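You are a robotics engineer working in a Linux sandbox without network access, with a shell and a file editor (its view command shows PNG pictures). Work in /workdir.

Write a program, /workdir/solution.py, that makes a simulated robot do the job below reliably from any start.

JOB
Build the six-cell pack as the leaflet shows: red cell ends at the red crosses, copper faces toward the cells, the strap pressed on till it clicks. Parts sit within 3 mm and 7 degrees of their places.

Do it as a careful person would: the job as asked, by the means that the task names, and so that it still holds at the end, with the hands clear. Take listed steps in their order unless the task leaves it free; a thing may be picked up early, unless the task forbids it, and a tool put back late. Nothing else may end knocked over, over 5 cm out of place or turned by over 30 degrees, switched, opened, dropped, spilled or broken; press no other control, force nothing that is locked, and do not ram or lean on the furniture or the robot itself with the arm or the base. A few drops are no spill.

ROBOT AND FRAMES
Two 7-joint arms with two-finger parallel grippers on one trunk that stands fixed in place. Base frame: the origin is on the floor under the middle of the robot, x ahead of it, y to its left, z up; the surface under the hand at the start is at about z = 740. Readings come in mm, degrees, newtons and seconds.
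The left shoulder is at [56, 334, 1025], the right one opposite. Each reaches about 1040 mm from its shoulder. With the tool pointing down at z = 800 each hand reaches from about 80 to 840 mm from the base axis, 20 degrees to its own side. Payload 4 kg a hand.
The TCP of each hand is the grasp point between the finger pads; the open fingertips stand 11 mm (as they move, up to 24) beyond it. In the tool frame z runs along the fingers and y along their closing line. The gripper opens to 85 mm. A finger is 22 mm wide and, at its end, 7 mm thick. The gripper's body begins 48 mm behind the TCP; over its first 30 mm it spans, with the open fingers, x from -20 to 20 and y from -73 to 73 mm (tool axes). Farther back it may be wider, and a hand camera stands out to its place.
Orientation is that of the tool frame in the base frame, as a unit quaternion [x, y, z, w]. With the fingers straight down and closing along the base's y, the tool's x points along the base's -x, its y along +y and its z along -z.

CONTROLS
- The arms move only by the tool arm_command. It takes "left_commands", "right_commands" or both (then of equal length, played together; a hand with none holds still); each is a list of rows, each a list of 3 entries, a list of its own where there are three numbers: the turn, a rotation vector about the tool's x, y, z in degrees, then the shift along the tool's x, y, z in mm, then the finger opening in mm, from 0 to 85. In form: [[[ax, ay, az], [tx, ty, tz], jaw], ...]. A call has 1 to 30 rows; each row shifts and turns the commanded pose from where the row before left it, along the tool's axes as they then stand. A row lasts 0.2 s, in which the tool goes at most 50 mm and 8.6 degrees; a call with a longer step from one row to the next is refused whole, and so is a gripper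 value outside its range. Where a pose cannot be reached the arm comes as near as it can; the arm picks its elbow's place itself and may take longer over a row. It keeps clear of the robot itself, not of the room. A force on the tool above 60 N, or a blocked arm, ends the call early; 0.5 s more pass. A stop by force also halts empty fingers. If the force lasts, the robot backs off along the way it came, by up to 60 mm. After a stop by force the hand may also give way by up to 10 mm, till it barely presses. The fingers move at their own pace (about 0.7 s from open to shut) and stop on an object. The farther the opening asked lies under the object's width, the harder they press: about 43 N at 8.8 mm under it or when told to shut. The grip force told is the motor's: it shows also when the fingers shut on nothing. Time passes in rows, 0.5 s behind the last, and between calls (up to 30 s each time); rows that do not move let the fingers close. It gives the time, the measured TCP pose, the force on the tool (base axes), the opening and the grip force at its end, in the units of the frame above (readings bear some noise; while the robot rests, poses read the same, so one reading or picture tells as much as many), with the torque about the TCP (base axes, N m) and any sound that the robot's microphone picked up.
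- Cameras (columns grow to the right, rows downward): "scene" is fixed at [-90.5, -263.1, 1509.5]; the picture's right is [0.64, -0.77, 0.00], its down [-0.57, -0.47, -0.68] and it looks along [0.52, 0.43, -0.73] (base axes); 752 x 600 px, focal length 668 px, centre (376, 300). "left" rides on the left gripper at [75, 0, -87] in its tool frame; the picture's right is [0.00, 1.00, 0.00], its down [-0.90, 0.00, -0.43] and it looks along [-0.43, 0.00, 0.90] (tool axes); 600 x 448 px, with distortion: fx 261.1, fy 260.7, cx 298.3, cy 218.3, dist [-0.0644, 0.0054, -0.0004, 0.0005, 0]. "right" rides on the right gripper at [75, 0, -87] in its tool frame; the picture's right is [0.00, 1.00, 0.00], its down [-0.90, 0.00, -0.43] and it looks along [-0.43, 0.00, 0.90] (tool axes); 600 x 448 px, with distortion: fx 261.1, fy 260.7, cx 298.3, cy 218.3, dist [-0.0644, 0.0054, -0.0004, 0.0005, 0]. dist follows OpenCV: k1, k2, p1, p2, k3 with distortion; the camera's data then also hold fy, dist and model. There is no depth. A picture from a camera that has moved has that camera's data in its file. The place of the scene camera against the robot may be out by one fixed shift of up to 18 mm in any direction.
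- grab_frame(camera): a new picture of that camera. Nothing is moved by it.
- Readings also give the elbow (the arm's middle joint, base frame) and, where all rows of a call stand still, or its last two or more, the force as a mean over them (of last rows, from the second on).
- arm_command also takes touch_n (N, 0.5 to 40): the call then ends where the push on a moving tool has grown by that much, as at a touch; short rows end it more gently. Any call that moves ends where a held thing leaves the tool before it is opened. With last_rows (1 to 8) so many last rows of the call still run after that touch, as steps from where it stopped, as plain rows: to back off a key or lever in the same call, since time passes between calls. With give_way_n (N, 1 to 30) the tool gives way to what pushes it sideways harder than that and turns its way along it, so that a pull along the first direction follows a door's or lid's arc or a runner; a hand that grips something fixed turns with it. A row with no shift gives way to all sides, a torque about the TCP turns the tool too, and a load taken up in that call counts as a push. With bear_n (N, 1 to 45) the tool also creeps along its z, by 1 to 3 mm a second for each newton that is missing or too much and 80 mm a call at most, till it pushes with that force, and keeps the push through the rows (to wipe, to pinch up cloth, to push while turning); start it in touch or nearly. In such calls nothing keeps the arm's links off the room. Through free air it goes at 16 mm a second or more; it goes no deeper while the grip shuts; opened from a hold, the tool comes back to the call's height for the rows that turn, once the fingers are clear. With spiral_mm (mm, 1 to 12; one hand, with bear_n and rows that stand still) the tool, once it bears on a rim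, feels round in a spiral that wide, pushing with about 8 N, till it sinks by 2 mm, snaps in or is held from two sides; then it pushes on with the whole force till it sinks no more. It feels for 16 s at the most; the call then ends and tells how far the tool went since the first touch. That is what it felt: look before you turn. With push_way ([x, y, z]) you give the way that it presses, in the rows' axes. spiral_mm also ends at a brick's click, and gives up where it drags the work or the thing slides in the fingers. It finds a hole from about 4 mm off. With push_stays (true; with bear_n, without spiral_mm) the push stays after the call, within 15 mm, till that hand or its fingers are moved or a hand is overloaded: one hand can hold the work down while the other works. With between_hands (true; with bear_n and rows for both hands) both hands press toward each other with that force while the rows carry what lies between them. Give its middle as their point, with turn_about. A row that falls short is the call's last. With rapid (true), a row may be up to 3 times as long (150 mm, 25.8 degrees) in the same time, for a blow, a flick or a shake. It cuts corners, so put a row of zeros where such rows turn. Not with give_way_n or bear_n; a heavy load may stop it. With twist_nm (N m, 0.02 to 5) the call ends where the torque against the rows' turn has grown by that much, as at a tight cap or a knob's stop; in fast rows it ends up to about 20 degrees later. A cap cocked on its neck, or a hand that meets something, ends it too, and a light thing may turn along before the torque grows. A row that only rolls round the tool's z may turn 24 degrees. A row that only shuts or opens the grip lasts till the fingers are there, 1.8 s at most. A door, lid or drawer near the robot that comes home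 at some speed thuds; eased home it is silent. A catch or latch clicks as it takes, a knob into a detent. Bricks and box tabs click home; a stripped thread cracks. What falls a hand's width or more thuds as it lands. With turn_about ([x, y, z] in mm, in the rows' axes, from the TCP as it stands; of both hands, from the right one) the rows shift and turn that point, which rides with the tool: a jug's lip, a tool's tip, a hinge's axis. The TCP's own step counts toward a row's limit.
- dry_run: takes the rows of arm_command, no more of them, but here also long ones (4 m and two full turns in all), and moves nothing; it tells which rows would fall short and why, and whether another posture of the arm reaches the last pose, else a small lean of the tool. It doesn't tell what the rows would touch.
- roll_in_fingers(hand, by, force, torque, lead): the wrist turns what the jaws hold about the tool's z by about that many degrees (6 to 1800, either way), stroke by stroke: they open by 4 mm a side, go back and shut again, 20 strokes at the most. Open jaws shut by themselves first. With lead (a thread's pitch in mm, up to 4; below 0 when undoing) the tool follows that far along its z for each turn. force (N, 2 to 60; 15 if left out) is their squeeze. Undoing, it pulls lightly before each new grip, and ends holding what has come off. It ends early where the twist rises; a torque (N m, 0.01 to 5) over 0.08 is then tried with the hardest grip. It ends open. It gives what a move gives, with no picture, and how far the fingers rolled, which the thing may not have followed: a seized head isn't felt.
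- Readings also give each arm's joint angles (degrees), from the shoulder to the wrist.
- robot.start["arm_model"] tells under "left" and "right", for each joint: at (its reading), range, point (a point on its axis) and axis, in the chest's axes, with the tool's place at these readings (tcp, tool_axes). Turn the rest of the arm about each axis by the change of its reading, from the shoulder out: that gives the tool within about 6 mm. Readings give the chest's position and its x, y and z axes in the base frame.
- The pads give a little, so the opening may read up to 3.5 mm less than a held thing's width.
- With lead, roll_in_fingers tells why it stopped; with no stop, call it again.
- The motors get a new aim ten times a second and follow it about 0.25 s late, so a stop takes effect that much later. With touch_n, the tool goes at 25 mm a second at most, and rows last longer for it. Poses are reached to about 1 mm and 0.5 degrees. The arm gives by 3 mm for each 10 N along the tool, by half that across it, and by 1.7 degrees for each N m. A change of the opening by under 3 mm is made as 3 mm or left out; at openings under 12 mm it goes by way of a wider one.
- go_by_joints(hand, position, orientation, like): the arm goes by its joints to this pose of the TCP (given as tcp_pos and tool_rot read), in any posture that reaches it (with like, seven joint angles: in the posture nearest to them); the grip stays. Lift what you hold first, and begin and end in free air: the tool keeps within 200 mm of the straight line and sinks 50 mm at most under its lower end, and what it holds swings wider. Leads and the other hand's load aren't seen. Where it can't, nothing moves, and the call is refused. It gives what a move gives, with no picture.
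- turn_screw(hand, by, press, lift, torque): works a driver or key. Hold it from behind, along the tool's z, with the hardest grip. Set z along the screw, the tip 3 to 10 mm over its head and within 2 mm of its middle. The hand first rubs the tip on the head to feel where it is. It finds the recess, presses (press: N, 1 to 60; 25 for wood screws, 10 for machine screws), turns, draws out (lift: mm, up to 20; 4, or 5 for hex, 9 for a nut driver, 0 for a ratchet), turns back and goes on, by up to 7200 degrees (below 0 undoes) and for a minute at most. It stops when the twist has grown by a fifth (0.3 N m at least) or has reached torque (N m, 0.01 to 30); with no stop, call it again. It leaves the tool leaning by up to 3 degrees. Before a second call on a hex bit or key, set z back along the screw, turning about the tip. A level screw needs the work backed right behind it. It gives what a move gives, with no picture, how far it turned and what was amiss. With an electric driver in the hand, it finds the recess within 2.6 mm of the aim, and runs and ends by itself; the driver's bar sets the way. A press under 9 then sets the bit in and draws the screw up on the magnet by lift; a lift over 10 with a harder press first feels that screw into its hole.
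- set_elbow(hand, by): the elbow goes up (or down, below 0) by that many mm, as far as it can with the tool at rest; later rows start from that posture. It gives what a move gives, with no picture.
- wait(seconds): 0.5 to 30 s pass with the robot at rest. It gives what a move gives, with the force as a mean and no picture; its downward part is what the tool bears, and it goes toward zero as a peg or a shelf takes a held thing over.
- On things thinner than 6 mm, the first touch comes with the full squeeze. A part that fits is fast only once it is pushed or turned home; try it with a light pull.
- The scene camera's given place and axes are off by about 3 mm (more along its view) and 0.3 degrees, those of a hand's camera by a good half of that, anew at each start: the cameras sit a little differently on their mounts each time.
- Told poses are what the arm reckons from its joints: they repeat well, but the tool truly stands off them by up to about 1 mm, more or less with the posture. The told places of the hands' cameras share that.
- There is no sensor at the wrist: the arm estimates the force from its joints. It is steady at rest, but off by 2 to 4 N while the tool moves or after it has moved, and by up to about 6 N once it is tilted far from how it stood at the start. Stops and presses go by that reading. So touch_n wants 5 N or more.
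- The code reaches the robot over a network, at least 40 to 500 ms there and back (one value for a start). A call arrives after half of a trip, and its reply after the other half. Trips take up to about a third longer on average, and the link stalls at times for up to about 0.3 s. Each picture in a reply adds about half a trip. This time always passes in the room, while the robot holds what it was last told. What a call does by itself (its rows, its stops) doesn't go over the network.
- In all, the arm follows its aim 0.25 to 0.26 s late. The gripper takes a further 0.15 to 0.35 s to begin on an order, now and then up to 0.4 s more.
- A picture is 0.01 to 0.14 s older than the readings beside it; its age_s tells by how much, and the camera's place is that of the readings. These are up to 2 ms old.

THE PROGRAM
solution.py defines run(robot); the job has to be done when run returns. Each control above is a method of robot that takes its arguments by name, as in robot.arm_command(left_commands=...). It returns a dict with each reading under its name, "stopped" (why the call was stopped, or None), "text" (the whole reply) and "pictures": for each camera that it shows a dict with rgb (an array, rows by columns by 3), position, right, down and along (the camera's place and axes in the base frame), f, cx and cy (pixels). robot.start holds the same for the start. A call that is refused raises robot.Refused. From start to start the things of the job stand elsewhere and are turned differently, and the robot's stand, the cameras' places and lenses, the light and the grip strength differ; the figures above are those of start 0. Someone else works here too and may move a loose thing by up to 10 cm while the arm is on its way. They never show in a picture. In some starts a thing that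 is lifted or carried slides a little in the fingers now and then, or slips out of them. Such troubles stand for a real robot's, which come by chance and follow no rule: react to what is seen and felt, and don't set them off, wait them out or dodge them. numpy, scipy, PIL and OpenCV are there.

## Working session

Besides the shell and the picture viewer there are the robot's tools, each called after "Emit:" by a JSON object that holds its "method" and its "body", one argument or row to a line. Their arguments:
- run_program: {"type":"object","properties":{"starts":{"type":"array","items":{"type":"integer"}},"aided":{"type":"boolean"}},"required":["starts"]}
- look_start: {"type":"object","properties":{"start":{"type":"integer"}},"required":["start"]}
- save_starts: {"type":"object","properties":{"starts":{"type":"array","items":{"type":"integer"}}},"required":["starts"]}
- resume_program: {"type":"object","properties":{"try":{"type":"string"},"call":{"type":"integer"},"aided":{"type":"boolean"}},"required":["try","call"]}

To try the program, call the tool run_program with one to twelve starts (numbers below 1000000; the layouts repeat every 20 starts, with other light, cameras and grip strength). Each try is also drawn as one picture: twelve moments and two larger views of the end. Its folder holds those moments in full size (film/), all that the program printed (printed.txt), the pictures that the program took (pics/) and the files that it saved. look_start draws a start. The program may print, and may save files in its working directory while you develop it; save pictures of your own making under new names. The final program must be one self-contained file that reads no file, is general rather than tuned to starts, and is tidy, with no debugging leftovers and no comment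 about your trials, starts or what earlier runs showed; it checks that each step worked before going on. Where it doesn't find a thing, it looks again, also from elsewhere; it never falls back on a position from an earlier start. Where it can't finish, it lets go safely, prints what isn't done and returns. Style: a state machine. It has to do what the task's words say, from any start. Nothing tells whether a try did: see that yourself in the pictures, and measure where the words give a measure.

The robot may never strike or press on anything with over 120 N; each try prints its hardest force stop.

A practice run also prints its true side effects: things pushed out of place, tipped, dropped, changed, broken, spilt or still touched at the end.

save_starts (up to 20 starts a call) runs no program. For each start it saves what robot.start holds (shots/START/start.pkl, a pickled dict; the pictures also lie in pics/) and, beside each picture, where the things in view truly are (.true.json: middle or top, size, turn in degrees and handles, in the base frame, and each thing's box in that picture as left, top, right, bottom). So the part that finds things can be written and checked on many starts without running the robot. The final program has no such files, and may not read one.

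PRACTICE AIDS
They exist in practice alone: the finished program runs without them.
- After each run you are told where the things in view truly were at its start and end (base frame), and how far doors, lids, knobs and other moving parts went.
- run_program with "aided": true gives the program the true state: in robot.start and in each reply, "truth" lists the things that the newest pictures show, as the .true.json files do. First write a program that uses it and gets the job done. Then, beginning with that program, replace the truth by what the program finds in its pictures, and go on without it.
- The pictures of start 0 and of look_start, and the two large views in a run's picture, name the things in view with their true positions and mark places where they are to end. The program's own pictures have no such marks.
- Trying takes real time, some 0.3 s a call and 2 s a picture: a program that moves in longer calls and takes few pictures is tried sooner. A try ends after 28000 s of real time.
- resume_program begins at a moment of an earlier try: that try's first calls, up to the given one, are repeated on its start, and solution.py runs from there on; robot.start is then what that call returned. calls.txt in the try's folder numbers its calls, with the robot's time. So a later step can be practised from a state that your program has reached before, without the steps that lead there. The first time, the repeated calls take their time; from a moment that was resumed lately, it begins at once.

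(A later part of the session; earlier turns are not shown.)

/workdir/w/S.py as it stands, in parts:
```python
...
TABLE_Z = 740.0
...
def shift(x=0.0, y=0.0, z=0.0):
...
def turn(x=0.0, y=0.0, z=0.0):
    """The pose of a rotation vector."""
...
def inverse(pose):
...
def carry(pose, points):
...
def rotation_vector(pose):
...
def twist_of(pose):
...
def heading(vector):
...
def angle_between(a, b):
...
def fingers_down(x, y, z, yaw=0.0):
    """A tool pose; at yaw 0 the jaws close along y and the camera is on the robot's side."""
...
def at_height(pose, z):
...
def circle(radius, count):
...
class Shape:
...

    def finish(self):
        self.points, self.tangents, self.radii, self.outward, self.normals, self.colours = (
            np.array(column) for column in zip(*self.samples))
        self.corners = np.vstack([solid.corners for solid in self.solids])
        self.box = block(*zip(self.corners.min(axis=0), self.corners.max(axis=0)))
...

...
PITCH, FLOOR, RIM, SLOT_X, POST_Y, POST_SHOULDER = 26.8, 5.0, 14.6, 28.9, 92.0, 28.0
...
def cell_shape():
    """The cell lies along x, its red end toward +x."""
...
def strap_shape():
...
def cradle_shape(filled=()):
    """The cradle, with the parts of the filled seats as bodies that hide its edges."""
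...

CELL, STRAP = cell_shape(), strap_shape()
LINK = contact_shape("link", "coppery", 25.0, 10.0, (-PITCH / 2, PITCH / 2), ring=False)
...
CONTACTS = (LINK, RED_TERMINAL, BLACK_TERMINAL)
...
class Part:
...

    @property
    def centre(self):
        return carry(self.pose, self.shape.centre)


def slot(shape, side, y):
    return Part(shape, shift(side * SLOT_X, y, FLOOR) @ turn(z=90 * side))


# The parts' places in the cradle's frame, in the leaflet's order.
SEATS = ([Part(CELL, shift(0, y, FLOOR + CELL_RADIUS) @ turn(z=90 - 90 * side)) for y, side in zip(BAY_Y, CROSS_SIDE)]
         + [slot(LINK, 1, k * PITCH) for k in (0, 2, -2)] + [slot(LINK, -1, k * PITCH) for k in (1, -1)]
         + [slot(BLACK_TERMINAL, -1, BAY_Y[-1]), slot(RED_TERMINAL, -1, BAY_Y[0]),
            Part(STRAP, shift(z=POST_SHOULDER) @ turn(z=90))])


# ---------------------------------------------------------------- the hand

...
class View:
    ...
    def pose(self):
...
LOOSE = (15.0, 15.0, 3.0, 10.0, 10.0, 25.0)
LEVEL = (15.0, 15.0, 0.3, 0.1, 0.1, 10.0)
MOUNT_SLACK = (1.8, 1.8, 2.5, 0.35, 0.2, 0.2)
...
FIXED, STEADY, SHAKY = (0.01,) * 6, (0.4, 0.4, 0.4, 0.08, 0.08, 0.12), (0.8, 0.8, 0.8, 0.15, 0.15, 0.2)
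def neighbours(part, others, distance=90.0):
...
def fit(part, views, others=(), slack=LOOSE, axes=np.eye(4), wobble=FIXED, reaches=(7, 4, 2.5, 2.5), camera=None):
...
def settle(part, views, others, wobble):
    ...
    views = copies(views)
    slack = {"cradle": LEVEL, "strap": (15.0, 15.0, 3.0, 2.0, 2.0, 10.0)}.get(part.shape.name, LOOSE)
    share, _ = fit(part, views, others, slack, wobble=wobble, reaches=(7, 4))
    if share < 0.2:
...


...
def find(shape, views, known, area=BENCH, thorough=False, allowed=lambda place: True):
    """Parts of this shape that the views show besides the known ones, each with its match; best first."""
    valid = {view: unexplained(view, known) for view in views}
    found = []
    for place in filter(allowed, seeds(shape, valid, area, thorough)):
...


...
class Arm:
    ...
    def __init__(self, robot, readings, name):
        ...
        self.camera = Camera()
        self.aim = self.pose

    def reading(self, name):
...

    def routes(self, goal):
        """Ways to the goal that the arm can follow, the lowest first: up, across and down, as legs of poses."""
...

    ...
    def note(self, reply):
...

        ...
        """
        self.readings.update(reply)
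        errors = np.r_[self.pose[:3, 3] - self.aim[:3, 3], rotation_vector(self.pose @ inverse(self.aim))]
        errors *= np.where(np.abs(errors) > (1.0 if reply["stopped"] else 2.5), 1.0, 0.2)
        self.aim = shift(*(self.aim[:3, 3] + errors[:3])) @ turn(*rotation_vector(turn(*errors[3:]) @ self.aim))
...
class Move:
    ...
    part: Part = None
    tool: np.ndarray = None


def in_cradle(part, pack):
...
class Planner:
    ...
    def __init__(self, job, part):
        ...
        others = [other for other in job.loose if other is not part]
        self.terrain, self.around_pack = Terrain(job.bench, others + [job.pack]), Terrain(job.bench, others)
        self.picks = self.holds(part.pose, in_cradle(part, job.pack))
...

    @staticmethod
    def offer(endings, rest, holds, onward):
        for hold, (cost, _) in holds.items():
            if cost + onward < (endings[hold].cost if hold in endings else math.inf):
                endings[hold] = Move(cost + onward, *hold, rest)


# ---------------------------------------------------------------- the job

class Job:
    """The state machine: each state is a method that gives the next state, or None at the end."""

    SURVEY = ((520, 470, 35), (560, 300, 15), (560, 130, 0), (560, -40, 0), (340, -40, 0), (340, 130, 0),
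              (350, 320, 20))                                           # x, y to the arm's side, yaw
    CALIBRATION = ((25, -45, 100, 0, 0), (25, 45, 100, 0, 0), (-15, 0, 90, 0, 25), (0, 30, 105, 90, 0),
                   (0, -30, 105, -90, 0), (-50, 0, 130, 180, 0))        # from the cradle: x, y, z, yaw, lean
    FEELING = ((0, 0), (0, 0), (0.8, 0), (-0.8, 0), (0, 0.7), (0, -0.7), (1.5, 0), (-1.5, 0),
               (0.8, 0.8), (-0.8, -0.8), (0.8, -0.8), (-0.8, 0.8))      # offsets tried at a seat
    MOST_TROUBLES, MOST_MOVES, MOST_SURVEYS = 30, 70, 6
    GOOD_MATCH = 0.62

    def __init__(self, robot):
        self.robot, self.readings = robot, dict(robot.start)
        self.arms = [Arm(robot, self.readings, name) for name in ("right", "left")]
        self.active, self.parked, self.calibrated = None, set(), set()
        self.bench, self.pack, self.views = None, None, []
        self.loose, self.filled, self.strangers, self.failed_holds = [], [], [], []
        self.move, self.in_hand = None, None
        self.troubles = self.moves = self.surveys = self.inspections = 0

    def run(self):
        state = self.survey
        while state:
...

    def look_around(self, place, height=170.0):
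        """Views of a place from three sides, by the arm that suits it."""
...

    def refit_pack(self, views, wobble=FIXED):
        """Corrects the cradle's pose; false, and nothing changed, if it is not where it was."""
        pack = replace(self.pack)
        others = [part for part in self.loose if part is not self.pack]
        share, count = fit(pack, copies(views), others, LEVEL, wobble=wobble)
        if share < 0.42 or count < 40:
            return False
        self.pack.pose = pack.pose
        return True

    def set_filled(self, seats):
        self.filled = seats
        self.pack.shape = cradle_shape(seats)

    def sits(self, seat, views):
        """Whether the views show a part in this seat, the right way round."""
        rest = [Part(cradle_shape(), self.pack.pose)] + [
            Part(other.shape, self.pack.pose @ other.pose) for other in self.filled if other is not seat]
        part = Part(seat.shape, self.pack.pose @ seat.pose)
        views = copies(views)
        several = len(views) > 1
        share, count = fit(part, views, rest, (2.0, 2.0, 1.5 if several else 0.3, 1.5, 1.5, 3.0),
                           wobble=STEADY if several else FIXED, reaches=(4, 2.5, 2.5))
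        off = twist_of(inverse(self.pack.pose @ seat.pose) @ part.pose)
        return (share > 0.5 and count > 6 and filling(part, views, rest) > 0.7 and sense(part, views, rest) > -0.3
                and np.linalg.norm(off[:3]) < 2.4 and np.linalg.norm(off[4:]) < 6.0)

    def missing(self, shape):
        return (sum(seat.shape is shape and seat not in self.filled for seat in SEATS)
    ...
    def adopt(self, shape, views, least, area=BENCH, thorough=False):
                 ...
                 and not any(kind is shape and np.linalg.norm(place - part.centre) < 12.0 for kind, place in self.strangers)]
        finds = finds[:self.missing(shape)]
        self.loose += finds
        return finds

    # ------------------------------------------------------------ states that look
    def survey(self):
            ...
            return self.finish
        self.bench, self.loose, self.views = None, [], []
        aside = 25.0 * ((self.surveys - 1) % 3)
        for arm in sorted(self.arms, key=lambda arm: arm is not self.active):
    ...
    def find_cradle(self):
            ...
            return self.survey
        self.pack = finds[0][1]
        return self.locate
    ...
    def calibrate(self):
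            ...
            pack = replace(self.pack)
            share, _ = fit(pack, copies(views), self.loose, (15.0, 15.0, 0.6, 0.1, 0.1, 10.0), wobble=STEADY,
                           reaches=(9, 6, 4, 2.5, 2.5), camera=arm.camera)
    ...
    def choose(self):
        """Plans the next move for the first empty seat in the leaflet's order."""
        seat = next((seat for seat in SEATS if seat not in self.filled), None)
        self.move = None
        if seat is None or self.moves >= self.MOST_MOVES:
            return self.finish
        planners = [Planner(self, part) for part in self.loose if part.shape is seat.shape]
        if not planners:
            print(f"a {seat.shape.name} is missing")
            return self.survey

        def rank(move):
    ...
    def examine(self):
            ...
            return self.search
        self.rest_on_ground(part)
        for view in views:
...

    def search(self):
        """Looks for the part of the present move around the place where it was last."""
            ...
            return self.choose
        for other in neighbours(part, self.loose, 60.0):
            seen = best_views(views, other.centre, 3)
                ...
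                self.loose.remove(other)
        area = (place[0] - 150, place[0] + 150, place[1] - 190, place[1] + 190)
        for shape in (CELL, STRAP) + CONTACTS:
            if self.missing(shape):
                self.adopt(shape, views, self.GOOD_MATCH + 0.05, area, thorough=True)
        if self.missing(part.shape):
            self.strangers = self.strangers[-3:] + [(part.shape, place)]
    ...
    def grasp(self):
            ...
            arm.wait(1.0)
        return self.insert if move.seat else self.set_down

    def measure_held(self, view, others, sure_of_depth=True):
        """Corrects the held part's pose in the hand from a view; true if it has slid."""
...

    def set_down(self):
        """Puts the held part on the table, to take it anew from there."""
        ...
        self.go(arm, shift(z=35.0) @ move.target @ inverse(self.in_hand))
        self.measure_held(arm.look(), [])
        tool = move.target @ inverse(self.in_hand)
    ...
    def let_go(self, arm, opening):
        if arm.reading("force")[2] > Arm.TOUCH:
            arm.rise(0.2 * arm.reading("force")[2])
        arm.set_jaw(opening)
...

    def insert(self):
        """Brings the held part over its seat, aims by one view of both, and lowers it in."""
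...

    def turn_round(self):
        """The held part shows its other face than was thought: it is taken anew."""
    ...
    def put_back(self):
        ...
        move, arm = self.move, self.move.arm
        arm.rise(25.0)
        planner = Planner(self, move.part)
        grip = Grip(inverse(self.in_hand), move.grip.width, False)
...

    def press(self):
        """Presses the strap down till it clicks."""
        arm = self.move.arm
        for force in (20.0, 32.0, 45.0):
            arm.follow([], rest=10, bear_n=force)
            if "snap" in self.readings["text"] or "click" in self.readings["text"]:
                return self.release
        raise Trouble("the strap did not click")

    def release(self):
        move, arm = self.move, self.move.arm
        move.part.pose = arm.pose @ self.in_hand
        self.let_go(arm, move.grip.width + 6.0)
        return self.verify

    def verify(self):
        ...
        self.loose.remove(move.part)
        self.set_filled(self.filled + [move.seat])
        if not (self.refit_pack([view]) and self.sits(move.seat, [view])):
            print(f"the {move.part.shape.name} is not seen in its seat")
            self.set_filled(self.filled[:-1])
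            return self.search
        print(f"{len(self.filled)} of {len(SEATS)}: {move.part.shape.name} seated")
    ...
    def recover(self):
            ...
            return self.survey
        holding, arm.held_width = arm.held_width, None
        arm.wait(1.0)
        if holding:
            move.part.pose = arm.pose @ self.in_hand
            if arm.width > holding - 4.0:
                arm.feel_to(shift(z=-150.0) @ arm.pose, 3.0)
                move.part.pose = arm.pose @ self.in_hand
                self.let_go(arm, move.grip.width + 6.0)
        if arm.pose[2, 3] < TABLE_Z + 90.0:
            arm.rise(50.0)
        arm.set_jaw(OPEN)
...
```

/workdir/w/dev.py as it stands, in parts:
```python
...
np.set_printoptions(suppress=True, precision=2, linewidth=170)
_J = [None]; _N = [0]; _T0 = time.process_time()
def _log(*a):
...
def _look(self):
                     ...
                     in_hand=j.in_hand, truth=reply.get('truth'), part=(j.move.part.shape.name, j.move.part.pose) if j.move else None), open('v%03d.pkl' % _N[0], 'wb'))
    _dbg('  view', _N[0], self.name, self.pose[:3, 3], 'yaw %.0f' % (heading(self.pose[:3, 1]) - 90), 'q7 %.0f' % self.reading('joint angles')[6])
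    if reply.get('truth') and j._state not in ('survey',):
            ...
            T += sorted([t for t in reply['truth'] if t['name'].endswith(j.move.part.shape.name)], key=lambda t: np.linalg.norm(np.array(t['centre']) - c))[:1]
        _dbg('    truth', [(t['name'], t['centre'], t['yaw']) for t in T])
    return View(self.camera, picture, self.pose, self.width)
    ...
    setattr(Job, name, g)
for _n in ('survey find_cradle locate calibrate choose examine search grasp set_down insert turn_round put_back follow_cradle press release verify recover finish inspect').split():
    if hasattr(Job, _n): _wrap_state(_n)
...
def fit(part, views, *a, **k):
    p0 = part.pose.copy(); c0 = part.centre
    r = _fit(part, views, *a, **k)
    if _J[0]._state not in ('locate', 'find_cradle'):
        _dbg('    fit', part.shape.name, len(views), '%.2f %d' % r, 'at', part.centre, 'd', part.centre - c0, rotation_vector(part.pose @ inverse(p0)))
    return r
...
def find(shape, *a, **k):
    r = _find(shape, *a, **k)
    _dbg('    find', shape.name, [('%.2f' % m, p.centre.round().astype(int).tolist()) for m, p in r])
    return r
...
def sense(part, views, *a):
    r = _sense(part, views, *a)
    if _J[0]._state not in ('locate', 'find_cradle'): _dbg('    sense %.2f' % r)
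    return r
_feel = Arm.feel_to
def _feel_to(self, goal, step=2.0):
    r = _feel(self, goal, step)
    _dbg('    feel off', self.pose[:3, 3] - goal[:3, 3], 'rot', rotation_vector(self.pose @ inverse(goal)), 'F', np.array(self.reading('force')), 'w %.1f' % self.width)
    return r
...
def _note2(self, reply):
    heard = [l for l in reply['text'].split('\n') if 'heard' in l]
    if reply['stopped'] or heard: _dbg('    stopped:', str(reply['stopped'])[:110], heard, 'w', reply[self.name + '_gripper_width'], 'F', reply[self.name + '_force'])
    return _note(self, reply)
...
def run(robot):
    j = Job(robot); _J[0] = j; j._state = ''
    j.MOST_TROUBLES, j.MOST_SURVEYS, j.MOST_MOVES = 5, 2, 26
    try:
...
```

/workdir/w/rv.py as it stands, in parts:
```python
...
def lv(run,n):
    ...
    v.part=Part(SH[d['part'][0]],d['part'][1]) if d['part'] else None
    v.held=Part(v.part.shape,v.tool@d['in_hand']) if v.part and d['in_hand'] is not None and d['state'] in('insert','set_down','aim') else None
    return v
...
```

View /workdir/m.png

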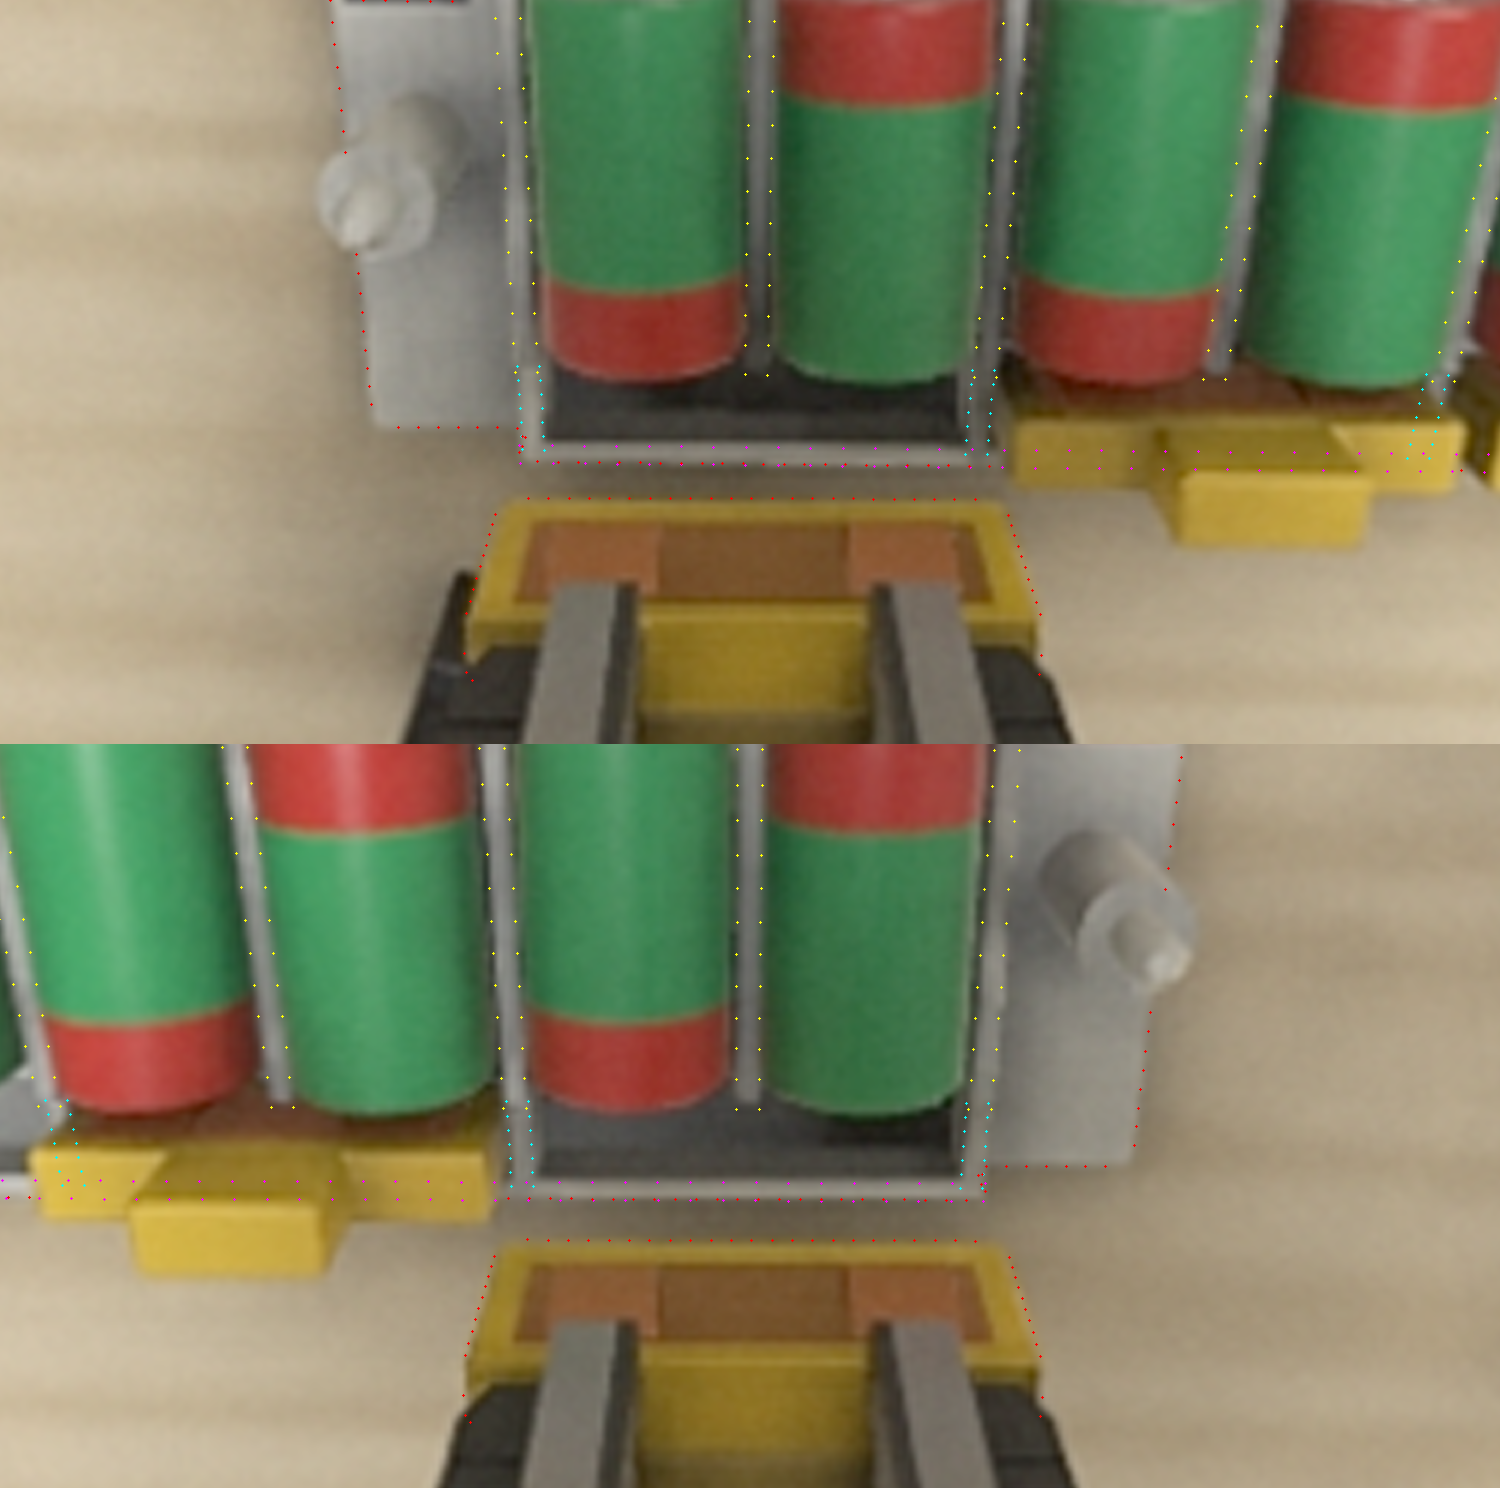

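```bash
cd /workdir
python - <<'E'
p='src/b_shapes.py'; s=open(p).read()
s=s.replace("CELL, STRAP = cell_shape(), strap_shape()","CELL, STRAP, CRADLE = cell_shape(), strap_shape(), cradle_shape()")
open(p,'w').write(s)

p='src/d_fit.py'; s=open(p).read()
s=s.replace("LEVEL = (15.0, 15.0, 0.3, 0.1, 0.1, 10.0)","LEVEL = (15.0, 15.0, 1.0, 0.1, 0.1, 10.0)")
open(p,'w').write(s)

p='src/e_find.py'; s=open(p).read()
s=s.replace("""    slack = {"cradle": LEVEL, "strap": (15.0, 15.0, 3.0, 2.0, 2.0, 10.0)}.get(part.shape.name, LOOSE)
""","""    slack = LEVEL if part.shape.name in ("cradle", "strap") else LOOSE
""")
s=s.replace("""    valid = {view: unexplained(view, known) for view in views}
""","""    valid = {view: unexplained(view, [part for part in known if part.shape is not CRADLE or not thorough])
             for view in views}
""")
open(p,'w').write(s)

p='src/g_arm.py'; s=open(p).read()
s=s.replace("""        self.aim = self.pose
""","""        self.aim, self.heard = self.pose, ""
""")
s=s.replace("""        self.readings.update(reply)
        errors =""","""        self.readings.update(reply)
        self.heard += "".join(line for line in reply["text"].splitlines() if line.startswith("heard"))
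        errors =""")
open(p,'w').write(s)

p='src/h_plan.py'; s=open(p).read()
s=s.replace("Terrain(job.bench, others + [job.pack]), Terrain(job.bench, others)","Terrain(job.bench, others + job.built), Terrain(job.bench, others)")
s=s.replace("""    tool: np.ndarray = None
""","""    tool: np.ndarray = None
    given_up: bool = False
""")
open(p,'w').write(s)

p='src/i_job.py'; s=open(p).read()
def cut(s,a,b,new):
    i=s.index(a); j=s.index(b,i); return s[:i]+new+s[j:]
s=cut(s,"    FEELING = ","    MOST_TROUBLES","""    SWEEPS = ((0, 0), (0, 0), (1.8, 0), (-1.8, 0), (0, 1.8), (0, -1.8), (3.5, 0), (-3.5, 0))    # around a seat
""")
s=cut(s,"    @property\n    def known","    def route",'''    @property
    def seated(self):
        return [Part(seat.shape, self.pack.pose @ seat.pose) for seat in self.filled]

    @property
    def built(self):
        return [self.pack] + self.seated if self.pack else []

    @property
    def known(self):
        return self.loose + self.built

    @property
    def next_seat(self):
        return next((seat for seat in SEATS if seat not in self.filled), None)

''')
s=cut(s,"    def refit_pack","    def missing",'''    def refit_pack(self, views, wobble=FIXED):
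        """Corrects the cradle's pose; false, and nothing changed, if it is not where it was."""
        pack = replace(self.pack)
        share, count = fit(pack, copies(views), self.loose + self.seated, LEVEL, wobble=wobble)
        if share < 0.42 or count < 40:
            return False
        self.pack.pose = pack.pose
        return True

    def sits(self, seat, views):
        """Whether the views show a part in this seat, the right way round."""
        rest = [self.pack] + [part for part, other in zip(self.seated, self.filled) if other is not seat]
        part = Part(seat.shape, self.pack.pose @ seat.pose)
        views = copies(views)
        several = len(views) > 1
        share, count = fit(part, views, rest, (2.0, 2.0, 1.5 if several else 0.3, 1.5, 1.5, 3.0),
                           wobble=STEADY if several else FIXED, reaches=(4, 2.5, 2.5))
        return (share > 0.35 and count > 6 and filling(part, views, rest) > 0.7 and sense(part, views, rest) > -0.3
                and self.is_at(part, seat))

    def is_at(self, part, seat):
        off = twist_of(inverse(shift(*seat.shape.centre)) @ inverse(self.pack.pose @ seat.pose) @ part.pose
                       @ shift(*seat.shape.centre))
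        return part.shape is seat.shape and np.linalg.norm(off[:3]) < 2.5 and np.linalg.norm(off[4:]) < 7.0

''')
s=s.replace("""        self.loose += finds
        return finds
""","""        for part in finds:
            seats = [seat for seat in SEATS[:-1] if seat not in self.filled and self.is_at(part, seat)]
            self.filled += seats
            self.loose += [] if seats else [part]
""").replace("        finds = finds[:self.missing(shape)]\n        for part in finds:","        for part in finds[:self.missing(shape)]:")
s=s.replace("self.pack = finds[0][1]","self.pack = Part(CRADLE, finds[0][1].pose)")
s=s.replace("share, _ = fit(pack, copies(views), self.loose, (15.0, 15.0, 0.6","share, _ = fit(pack, copies(views), self.loose + self.seated, (15.0, 15.0, 0.6")
s=s.replace("""        seat = next((seat for seat in SEATS if seat not in self.filled), None)
        self.move = None
        if seat is None or self.moves >= self.MOST_MOVES:
            return self.finish
""","""        seat, self.move = self.next_seat, None
        if seat is None or self.moves >= self.MOST_MOVES:
            return self.finish
        if seat.shape is STRAP and not self.inspected:
            return self.inspect
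""")
s=s.replace("self.troubles = self.moves = self.surveys = self.inspections = 0","self.troubles = self.moves = self.surveys = 0\n        self.inspected = False")
s=s.replace("""            print(f"a {seat.shape.name} is missing")
            return self.survey
""","""            print(f"a {seat.shape.name} is missing")
            return self.survey if self.inspected else self.inspect
""")
s=s.replace("""        self.bench, self.loose, self.views = None, [], []
""","""        self.bench, self.loose, self.views, self.inspected = None, [], [], False
""")
s=cut(s,"    @staticmethod\n    def rest_on_ground","    def search",'''    @staticmethod
    def level(part):
        """Sets a part that was seen nearly upright exactly so."""
        if part.pose[2, 2] > math.cos(math.radians(4.5)):
            part.pose = shift(*part.centre) @ turn(z=heading(part.pose[:3, 0])) @ shift(*-part.shape.centre)

    def inspect(self):
        """Checks all seats in close views of the pack, and looks for missing parts in and around it."""
        self.inspected = True
        views = self.look_around(self.pack.centre + (25, 0, 0), 135.0, 60.0, behind=True)
        if not self.refit_pack(views, STEADY):
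            print("the cradle is not where it was")
            return self.survey
        for seat in SEATS[:-1]:
            if seat not in self.filled and self.missing(seat.shape) and self.sits(seat, views):
                self.filled.append(seat)
        doubted = [seat for seat in self.filled if not self.sits(seat, views)]
        self.filled = [seat for seat in self.filled if seat not in doubted]
        self.adopt_near(self.pack.centre, views)
        for seat in doubted:
            if seat not in self.filled and self.missing(seat.shape):
                print(f"a {seat.shape.name} shows badly in its seat, but lies nowhere else")
                self.filled.append(seat)
        return self.choose

    def adopt_near(self, place, views):
        area = (place[0] - 150, place[0] + 150, place[1] - 190, place[1] + 190)
        for shape in (CELL, STRAP) + CONTACTS:
            if self.missing(shape):
                self.adopt(shape, views, self.GOOD_MATCH + 0.05, area, thorough=True)

''')
s=s.replace("self.rest_on_ground(part)","self.level(part)")
s=cut(s,"        seat = next((seat for seat in SEATS if seat not in self.filled), None)\n        if seat.shape is part.shape","        for other in neighbours(part, self.loose, 60.0)","""            seat = self.next_seat
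            if seat.shape is part.shape and seat.shape is not STRAP and self.sits(seat, views):
                self.filled.append(seat)
                return self.choose
""")
s=cut(s,"        area = (place[0] - 150, place[0] + 150, place[1] - 190, place[1] + 190)\n        for shape in (CELL, STRAP) + CONTACTS:\n            if self.missing(shape):\n                self.adopt(shape, views, self.GOOD_MATCH + 0.05, area, thorough=True)\n        if self.missing(part","        if self.missing(part.shape):","        self.adopt_near(place, views)\n")
s=cut(s,"    def look_around","    def refit_pack",'''    def look_around(self, place, height=170.0, spread=85.0, behind=False):
        """Views of a place from three sides, or from all four, by the arm that suits it."""
        def poses(station):
            x, y, facing = station
            return [shift(*place[:2], TABLE_Z + height + higher) @ turn(z=facing + yaw) @ fingers_down(x, y, 0)
                    for higher in (0, 60) for yaw in (0, 30, -30, 60, -60)]

        def merit(arm):
            return sum(any(map(arm.reaches, poses(station))) for station in stations) + 0.5 * (arm is self.active)

        stations = [(-10, -spread, 0), (-10, spread, 0), (-70, 0, 0)] + [(0, 0, 180)] * behind
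        return self.look_from(max(self.arms, key=merit), map(poses, stations))

''')
s=cut(s,"    def measure_held","    def set_down",'''    def measure_held(self, view):
        """Corrects the held part's pose in the hand from a view; false if it does not show there."""
        part, tool = self.move.part, view.tool
        others = [other for other in self.known if other is not part]
        part.pose = tool @ self.in_hand
        trial = replace(part)
        share, _ = fit(trial, [view], others, (3.0, 1.5, 0.3, 0.3, 1.0, 1.0), tool)
        if share < 0.7 or np.linalg.norm(trial.centre - part.centre) > 2.8:
            for sunk, pitch in itertools.product((0, 5, 10), (0, 12, -12, 28, -28)):
                guess = Part(part.shape, tool @ shift(z=sunk + 15) @ turn(y=pitch) @ shift(z=-15) @ self.in_hand)
                match, _ = fit(guess, [view], others, (6.0, 1.5, 3.0, 1.0, 8.0, 2.0), tool, reaches=(10, 6, 4, 2.5))
                if match > share + 0.08:
                    share, trial = match, guess
        if share < 0.45:
            print(f"the {part.shape.name} is not seen well in the hand")
            return False
        part.pose = level_cell(trial.pose) if part.shape is CELL else trial.pose
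        self.in_hand = inverse(tool) @ part.pose
        return True

''')
s=s.replace("self.measure_held(arm.look(), [])","self.measure_held(arm.look())")
s=cut(s,"    def insert(self)","    def turn_round",'''    def aim(self):
        """Measures the held part and the cradle in one view, from where the part shows against the table."""
        move, arm, part = self.move, self.move.arm, self.move.part
        seat = inverse(self.pack.pose) @ move.target
        hover = shift(z={CELL: 34.0, STRAP: 22.0}.get(part.shape, 42.0)) @ move.target @ inverse(self.in_hand)
        ahead = -self.pack.pose[:3, 0] * np.sign(self.pack.pose[:3, 0] @ hover[:3, 0])
        beyond_cells = shift(*(ahead * (SLOT_X - ahead @ (move.target - self.pack.pose)[:3, 3]))) @ hover
        self.go(arm, beyond_cells if part.shape is not CELL and arm.reaches(beyond_cells) else hover)
        view = arm.look()
        if not self.measure_held(view):
            return self.put_back
        if not self.refit_pack([view]):
            return self.follow_cradle
        if part.shape in CONTACTS and sense(part, [view]) < -0.3:
            return self.turn_round
        move.target = self.pack.pose @ seat
        tool = move.target @ inverse(self.in_hand)
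        if not arm.reaches(tool) or tool[2, 2] > -0.93:
            return self.put_back
        if arm.move(shift(z=hover[2, 3] - tool[2, 3]) @ tool, 15.0):
            raise Trouble("the hand was stopped over the cradle")
        return self.insert

    def insert(self):
        """Lowers the held part into its seat; where it meets the rim, it feels round for the way in."""
        move, arm = self.move, self.move.arm
        rim, seated = {CELL: (5.0, 3.5), STRAP: (9.0, 4.5)}.get(move.part.shape, (RIM - FLOOR, 2.5))
        tool, arm.heard = move.target @ inverse(self.in_hand), ""
        gap = arm.feel_to(shift(z=-3.0) @ tool) - 3.0
        if seated < gap < rim + 6.0:
            rim = max(gap + 1.0, rim - 2.0)
            for offset in self.SWEEPS[move.sweeps:][:2]:
                move.sweeps += 1
                centre = shift(*(self.pack.pose[:3, :2] @ offset)) @ tool
                arm.move(shift(z=rim + 2.0) @ centre, 3.0)
                circles = [shift(*step, rim + 1.0 - 0.19 * row) @ centre for row, step in enumerate(list(circle(1.6, 6)) * 4)]
                if not arm.follow(circles, touch_n=15.0):
                    gap = arm.feel_to(shift(z=-3.0) @ centre, 1.5) - 3.0
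                    if gap < seated:
                        break
        if gap < seated:
            return self.press if move.part.shape is STRAP else self.release
        move.sweeps += 4 * (gap >= rim + 6.0)
        return self.aim if move.sweeps < len(self.SWEEPS) else self.put_back

''')
s=s.replace("return self.insert if move.seat else self.set_down","return self.aim if move.seat else self.set_down")
s=s.replace("        arm.rise(25.0)\n        planner","        move.given_up = True\n        arm.rise(30.0)\n        planner")
s=cut(s,"    def press(self)","    def release",'''    def press(self):
        """Presses the strap down till it clicks, and then once more, firmly."""
        arm = self.move.arm
        arm.follow([], rest=10, bear_n=25.0)
        arm.follow([], rest=10, bear_n=45.0)
        if not arm.heard:
            arm.rise(-4.0, 1.0)
            arm.wait()
        if arm.heard:
            return self.release
        print("the strap did not click")
        self.inspected = False
        return self.put_back

''')
s=s.replace("""            arm.rise(0.2 * arm.reading("force")[2])""","""            arm.rise(0.27 * arm.reading("force")[2], 3.0)""")
s=s.replace("""        self.set_filled(self.filled + [move.seat])
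""","""        self.filled.append(move.seat)
""").replace("""            self.set_filled(self.filled[:-1])
""","""            self.filled.pop()
""")
s=cut(s,"        holding, arm.held_width = arm.held_width, None","        if arm.pose[2, 3] < TABLE_Z + 90.0",'''        holding, arm.held_width = arm.held_width, None
        arm.wait(1.0)
        if holding:
            if arm.width > holding - 4.0:
                if not move.given_up:
                    arm.held_width = holding
                    return self.put_back
                self.drop_off(arm)
            move.part.pose = arm.pose @ self.in_hand
''')
s=s.replace('''    def finish(self):
        if self.active and self.active.held_width:
            self.recover()
''','''    def drop_off(self, arm):
        """Lowers what the hand holds till it rests on whatever is below, and lets go."""
        arm.feel_to(at_height(arm.aim, TABLE_Z), 3.0)
        self.let_go(arm, self.move.grip.width + 6.0)

    def finish(self):
        if self.active and self.active.held_width:
            self.drop_off(self.active)
''')
open(p,'w').write(s)
p='src/h_plan.py'; s=open(p).read()
s=s.replace("""    given_up: bool = False
""","""    sweeps: int = 0
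    given_up: bool = False
""")
open(p,'w').write(s)

p='w/dev.py'; s=open(p).read()
s=s.replace("set_down insert","set_down aim insert")
s=s.replace("""    if _J[0]._state not in ('locate', 'find_cradle'):
        _dbg('    fit', part.shape.name, len(views), '%.2f %d' % r, 'at', part.centre, 'd', part.centre - c0, rotation_vector(part.pose @ inverse(p0)))""","""    if _J[0]._state not in ('locate', 'find_cradle') and not _Q[0]:
        _dbg('    fit', part.shape.name, len(views), '%.2f %d' % r, 'at', part.centre.round(1), 'd', (part.centre - c0).round(1), rotation_vector(part.pose @ inverse(p0)).round(1))""")
s=s.replace("""    if _J[0]._state not in ('locate', 'find_cradle'): _dbg('    sense %.2f' % r)
""","""    _S[0] = r
    if _J[0]._state not in ('locate', 'find_cradle') and not _Q[0]: _dbg('    sense %.2f' % r)
""")
s=s.replace("_J = [None];","_Q = [0]; _S = [0]; _J = [None];")
s=s.replace("""    r = _find(shape, *a, **k)
""","""    _Q[0] += 1; r = _find(shape, *a, **k); _Q[0] -= 1
""")
s=s.replace("_feel = Arm.feel_to","""_settle = settle
def settle(part, views, *a):
    c0, p0 = part.centre, part.pose
    _Q[0] += 1; r = _settle(part, views, *a); _Q[0] -= 1
    if not _Q[0]: _dbg('    settle', part.shape.name, '%.2f sense %.2f' % (r, _S[0]), 'at', part.centre.round(1), 'd', (part.centre - c0).round(1), rotation_vector(part.pose @ inverse(p0)).round(1), 'tilt %.1f' % angle_between(part.pose[:3, 2], [0, 0, 1]))
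    return r
_mh = Job.measure_held
_fits = []
def _mh2(self, view):
    p0 = self.in_hand; _fits.clear()
    _Q[0] += 1; r = _mh(self, view); _Q[0] -= 1
    c = self.move.part.shape.centre
    _dbg('    held', self.move.part.shape.name, r, 'first %.2f %d' % _fits[0], 'best %.2f of %d' % (max(_fits)[0], len(_fits)), 'at', self.move.part.centre.round(1), 'dtool', (carry(self.in_hand, c) - carry(p0, c)).round(1), rotation_vector(self.in_hand @ inverse(p0)).round(1))
    return r
Job.measure_held = _mh2
_sits = Job.sits
def _sits2(self, seat, views):
    _fits.clear(); _S[0] = 9; _F[0] = 9
    _Q[0] += 1; r = _sits(self, seat, views); _Q[0] -= 1
    _dbg('    sits', SEATS.index(seat), r, '%.2f %d' % _fits[0], 'fill %.2f sense %.2f' % (_F[0], _S[0]), 'off', _L[0])
    return r
Job.sits = _sits2
_F = [0]; _L = [0]; _filling = filling
def filling(*a):
    _F[0] = _filling(*a); return _F[0]
_feel = Arm.feel_to""")
s=s.replace("    r = _fit(part, views, *a, **k)\n","    r = _fit(part, views, *a, **k); _fits.append(r); _L[0] = np.r_[part.centre - c0, rotation_vector(part.pose @ inverse(p0))].round(1)\n")
s=s.replace("""    _dbg('    feel off', self.pose[:3, 3] - goal[:3, 3], 'rot', rotation_vector(self.pose @ inverse(goal)), 'F', np.array(self.reading('force')), 'w %.1f' % self.width)""","""    _dbg('    feel off', (self.pose[:3, 3] - goal[:3, 3]).round(1), 'Fz %.0f' % self.reading('force')[2], 'w %.1f' % self.width)""")
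s=s.replace("if reply['stopped'] or heard: _dbg('    stopped:', str(reply['stopped'])[:110],","if reply['stopped'] or heard: _dbg('    stopped:', 'touch' if 'as was asked' in str(reply['stopped']) else str(reply['stopped'])[:150],")
s=s.replace("_dbg('    truth', [(t['name'], t['centre'], t['yaw']) for t in T])","_dbg('    truth', *['%s %d %d %d y%d t%d;' % (t['name'][-6:], *t['centre'], t['yaw'], t.get('tilt', 0)) for t in T])")
s=s.replace("_dbg('  view', _N[0], self.name, self.pose[:3, 3],","_dbg('  view', _N[0], self.name, self.pose[:3, 3].round(),")
s=s.replace("j.MOST_TROUBLES, j.MOST_SURVEYS, j.MOST_MOVES = 5, 2, 26","j.MOST_TROUBLES, j.MOST_SURVEYS, j.MOST_MOVES = 6, 3, 30")
open(p,'w').write(s)
p='w/rv.py'; s=open(p).read()
s=s.replace("in('insert','set_down','aim')","in('insert','set_down','aim')")
open(p,'w').write(s)
E
bash build.sh w/dev.py; python -c "import solution"; rm -f log.txt; python -m pyflakes w/S.py 2>&1 | head; sed -n '/def search/,/def grasp/p' src/i_job.py
```

```text
python3.13: No module named pyflakes
    def search(self):
        """Looks for the part of the present move around the place where it was last."""
        part, self.move = self.move.part, None
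        if part in self.loose:
            self.loose.remove(part)
        place = part.centre
        views = self.look_around(place)
        if np.linalg.norm(self.pack.centre - place) < 220.0:
            self.refit_pack(views, STEADY)
            seat = self.next_seat
            if seat.shape is part.shape and seat.shape is not STRAP and self.sits(seat, views):
                self.filled.append(seat)
                return self.choose
        for other in neighbours(part, self.loose, 60.0):
            seen = best_views(views, other.centre, 3)
            if len(seen) > 1 and settle(other, seen, self.known, STEADY) < self.GOOD_MATCH:
                self.loose.remove(other)
        self.adopt_near(place, views)
        if self.missing(part.shape):
            self.strangers = self.strangers[-3:] + [(part.shape, place)]
            return self.survey
        return self.choose

    # ------------------------------------------------------------ states that handle a part

    def grasp(self):
```

```bash
cd /workdir && cat > w/lint.py <<'E'
import ast,builtins,re,sys
src=open('/workdir/w/S.py').read(); t=ast.parse(src)
stored=set(dir(builtins)); loaded={}; attrs_def=set(); attrs_use={}
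for n in ast.walk(t):
    if isinstance(n,ast.Name):
        if isinstance(n.ctx,ast.Load): loaded.setdefault(n.id,n.lineno)
        else: stored.add(n.id)
    elif isinstance(n,(ast.FunctionDef,ast.ClassDef)): stored.add(n.name); attrs_def.add(n.name)
    elif isinstance(n,ast.arg): stored.add(n.arg)
    elif isinstance(n,ast.alias): stored.add((n.asname or n.name).split('.')[0])
    elif isinstance(n,ast.ExceptHandler) and n.name: stored.add(n.name)
    elif isinstance(n,ast.Attribute):
        if isinstance(n.ctx,ast.Store): attrs_def.add(n.attr)
        elif isinstance(n.value,ast.Name) and n.value.id in('self','arm','move','job','view','part','shape','planner'): attrs_use.setdefault(n.attr,n.lineno)
print('undefined',{k:v for k,v in loaded.items() if k not in stored})
print('attr?',{k:v for k,v in attrs_use.items() if k not in attrs_def and k not in stored})
print('unused',[k for k in sorted((stored|attrs_def)-set(dir(builtins))) if len(re.findall(r'\b%s\b'%k,src))<2])
print('long',[i for i,l in enumerate(src.split('\n'),1) if len(l)>120], 'lines',src.count('\n'))
E
python w/lint.py; cat > w/lg.sh <<'E'
# lg.sh run [grep -v pattern]
d=$(ls -d /workdir/runs/$(printf %03d $1)_*); sed 's/  */ /g; s/\[ /[/g' $d/log.txt
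E
```

```text
undefined {}
attr? {}
unused []
long [357, 716, 1119, 1377, 1477, 1493, 1526, 1549, 1756] lines 1865
```

Emit:
{"method": "run_program", "body": {
  "starts": [0,6],
  "aided": true
}}

```text
start 0: the program ran to its end; ended at 1059 s after 580 calls; force stops 0; side effects: none; picture: runs/013_start0/film.png
truly, at the start (base frame, mm): green cell middle [420.0, 109.0, 759.0], turned -90.0 degrees; green cell middle [420.0, 63.0, 759.0], turned -90.0 degrees; green cell middle [420.0, 17.0, 759.0], turned -90.0 degrees; green cell middle [419.0, -29.0, 759.0], turned -90.0 degrees; green cell middle [419.0, -75.0, 759.0], turned -90.0 degrees; green cell middle [419.0, -118.0, 759.0], turned -90.0 degrees; cell link middle [292.0, 211.0, 758.0], turned -134.0 degrees; cell link middle [504.0, 136.0, 745.0], turned 37.0 degrees; cell link middle [280.0, 93.0, 758.0], turned 68.0 degrees; cell link middle [649.0, 251.0, 758.0], turned 158.0 degrees; cell link middle [267.0, -73.0, 758.0], turned 144.0 degrees; red terminal middle [274.0, -199.0, 759.0], turned 94.0 degrees; black terminal middle [235.0, 105.0, 759.0], turned 70.0 degrees; cell strap middle [340.0, 0.0, 749.0], turned -81.0 degrees; tall blue damper stay middle [550.0, 291.0, 774.0], turned -90.0 degrees; short red damper stay middle [550.0, 347.0, 767.0], turned -90.0 degrees
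truly, at the end (base frame, mm): green cell middle [523.0, 53.0, 756.0], turned 91.0 degrees; green cell middle [525.0, -80.0, 756.0], turned -89.0 degrees; green cell middle [524.0, 27.0, 756.0], turned -89.0 degrees; green cell middle [524.0, 1.0, 756.0], turned 91.0 degrees; green cell middle [525.0, -26.0, 756.0], turned -89.0 degrees; green cell middle [525.0, -53.0, 756.0], turned 90.0 degrees; cell link middle [552.0, -13.0, 763.0], turned 91.0 degrees; cell link middle [497.0, -40.0, 763.0], turned -89.0 degrees; cell link middle [553.0, -66.0, 763.0], turned 90.0 degrees; cell link middle [496.0, 13.0, 763.0], turned -89.0 degrees; cell link middle [551.0, 41.0, 763.0], turned 91.0 degrees; red terminal middle [496.0, 54.0, 764.0], turned -89.0 degrees; black terminal middle [498.0, -81.0, 764.0], turned -89.0 degrees; cell strap middle [524.0, -13.0, 778.0], turned 91.0 degrees; pack strap middle [338.0, 503.0, 749.0], turned -90.0 degrees; white lamp lens middle [358.0, -551.0, 746.0], turned -90.0 degrees
1 of 14: cell seated
2 of 14: cell seated
3 of 14: cell seated
4 of 14: cell seated
5 of 14: cell seated
6 of 14: cell seated
7 of 14: link seated
8 of 14: link seated
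9 of 14: link seated
10 of 14: link seated
no grip suits a link
11 of 14: link seated
the black terminal is not seen in its seat
13 of 14: red terminal seated
14 of 14: strap seated
the pack is built
[1059.0 c84] end pictures 107 troubles 0 moves 15

start 6: the program ran to its end; ended at 1155 s after 627 calls; force stops 0; side effects: none; picture: runs/013_start6/film.png
truly, at the start (base frame, mm): green cell middle [529.0, 151.0, 759.0], turned -91.0 degrees; green cell middle [528.0, 105.0, 759.0], turned -91.0 degrees; green cell middle [528.0, 59.0, 759.0], turned -91.0 degrees; green cell middle [527.0, 13.0, 759.0], turned -91.0 degrees; green cell middle [527.0, -33.0, 759.0], turned -91.0 degrees; green cell middle [526.0, -76.0, 759.0], turned -91.0 degrees; cell link middle [446.0, 182.0, 758.0], turned 119.0 degrees; cell link middle [401.0, 68.0, 758.0], turned 72.0 degrees; cell link middle [358.0, 198.0, 758.0], turned -73.0 degrees; cell link middle [588.0, 213.0, 747.0], turned 129.0 degrees; cell link middle [391.0, -45.0, 758.0], turned 66.0 degrees; red terminal middle [669.0, -226.0, 759.0], turned -126.0 degrees; black terminal middle [656.0, -197.0, 745.0], turned -57.0 degrees; cell strap middle [460.0, 31.0, 749.0], turned -96.0 degrees; body post middle [538.0, 339.0, 778.0], turned -90.0 degrees; aerial tube middle [586.0, 339.0, 797.0], turned -90.0 degrees
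truly, at the end (base frame, mm): green cell middle [621.0, 101.0, 756.0], turned 91.0 degrees; green cell middle [622.0, -32.0, 756.0], turned -90.0 degrees; green cell middle [620.0, 74.0, 756.0], turned -89.0 degrees; green cell middle [620.0, 48.0, 756.0], turned 91.0 degrees; green cell middle [622.0, -5.0, 756.0], turned 91.0 degrees; green cell middle [621.0, 21.0, 756.0], turned -89.0 degrees; cell link middle [649.0, 35.0, 763.0], turned 91.0 degrees; cell link middle [648.0, 89.0, 763.0], turned 91.0 degrees; cell link middle [593.0, 61.0, 763.0], turned -89.0 degrees; cell link middle [594.0, 7.0, 763.0], turned -89.0 degrees; cell link middle [649.0, -18.0, 763.0], turned 91.0 degrees; red terminal middle [592.0, 101.0, 764.0], turned -89.0 degrees; black terminal middle [594.0, -33.0, 764.0], turned -90.0 degrees; cell strap middle [621.0, 34.0, 778.0], turned 91.0 degrees; steering servo middle [418.0, 413.0, 762.0], turned -90.0 degrees; white lamp lens middle [458.0, -501.0, 746.0], turned -90.0 degrees
1 of 14: cell seated
2 of 14: cell seated
3 of 14: cell seated
4 of 14: cell seated
5 of 14: cell seated
6 of 14: cell seated
7 of 14: link seated
8 of 14: link seated
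9 of 14: link seated
10 of 14: link seated
11 of 14: link seated
a black terminal is not where it was
the black terminal is not seen in its seat
13 of 14: red terminal seated
a red terminal shows badly in its seat, but lies nowhere else
14 of 14: strap seated
the pack is built
[1155.4 c79] end pictures 104 troubles 0 moves 18
```

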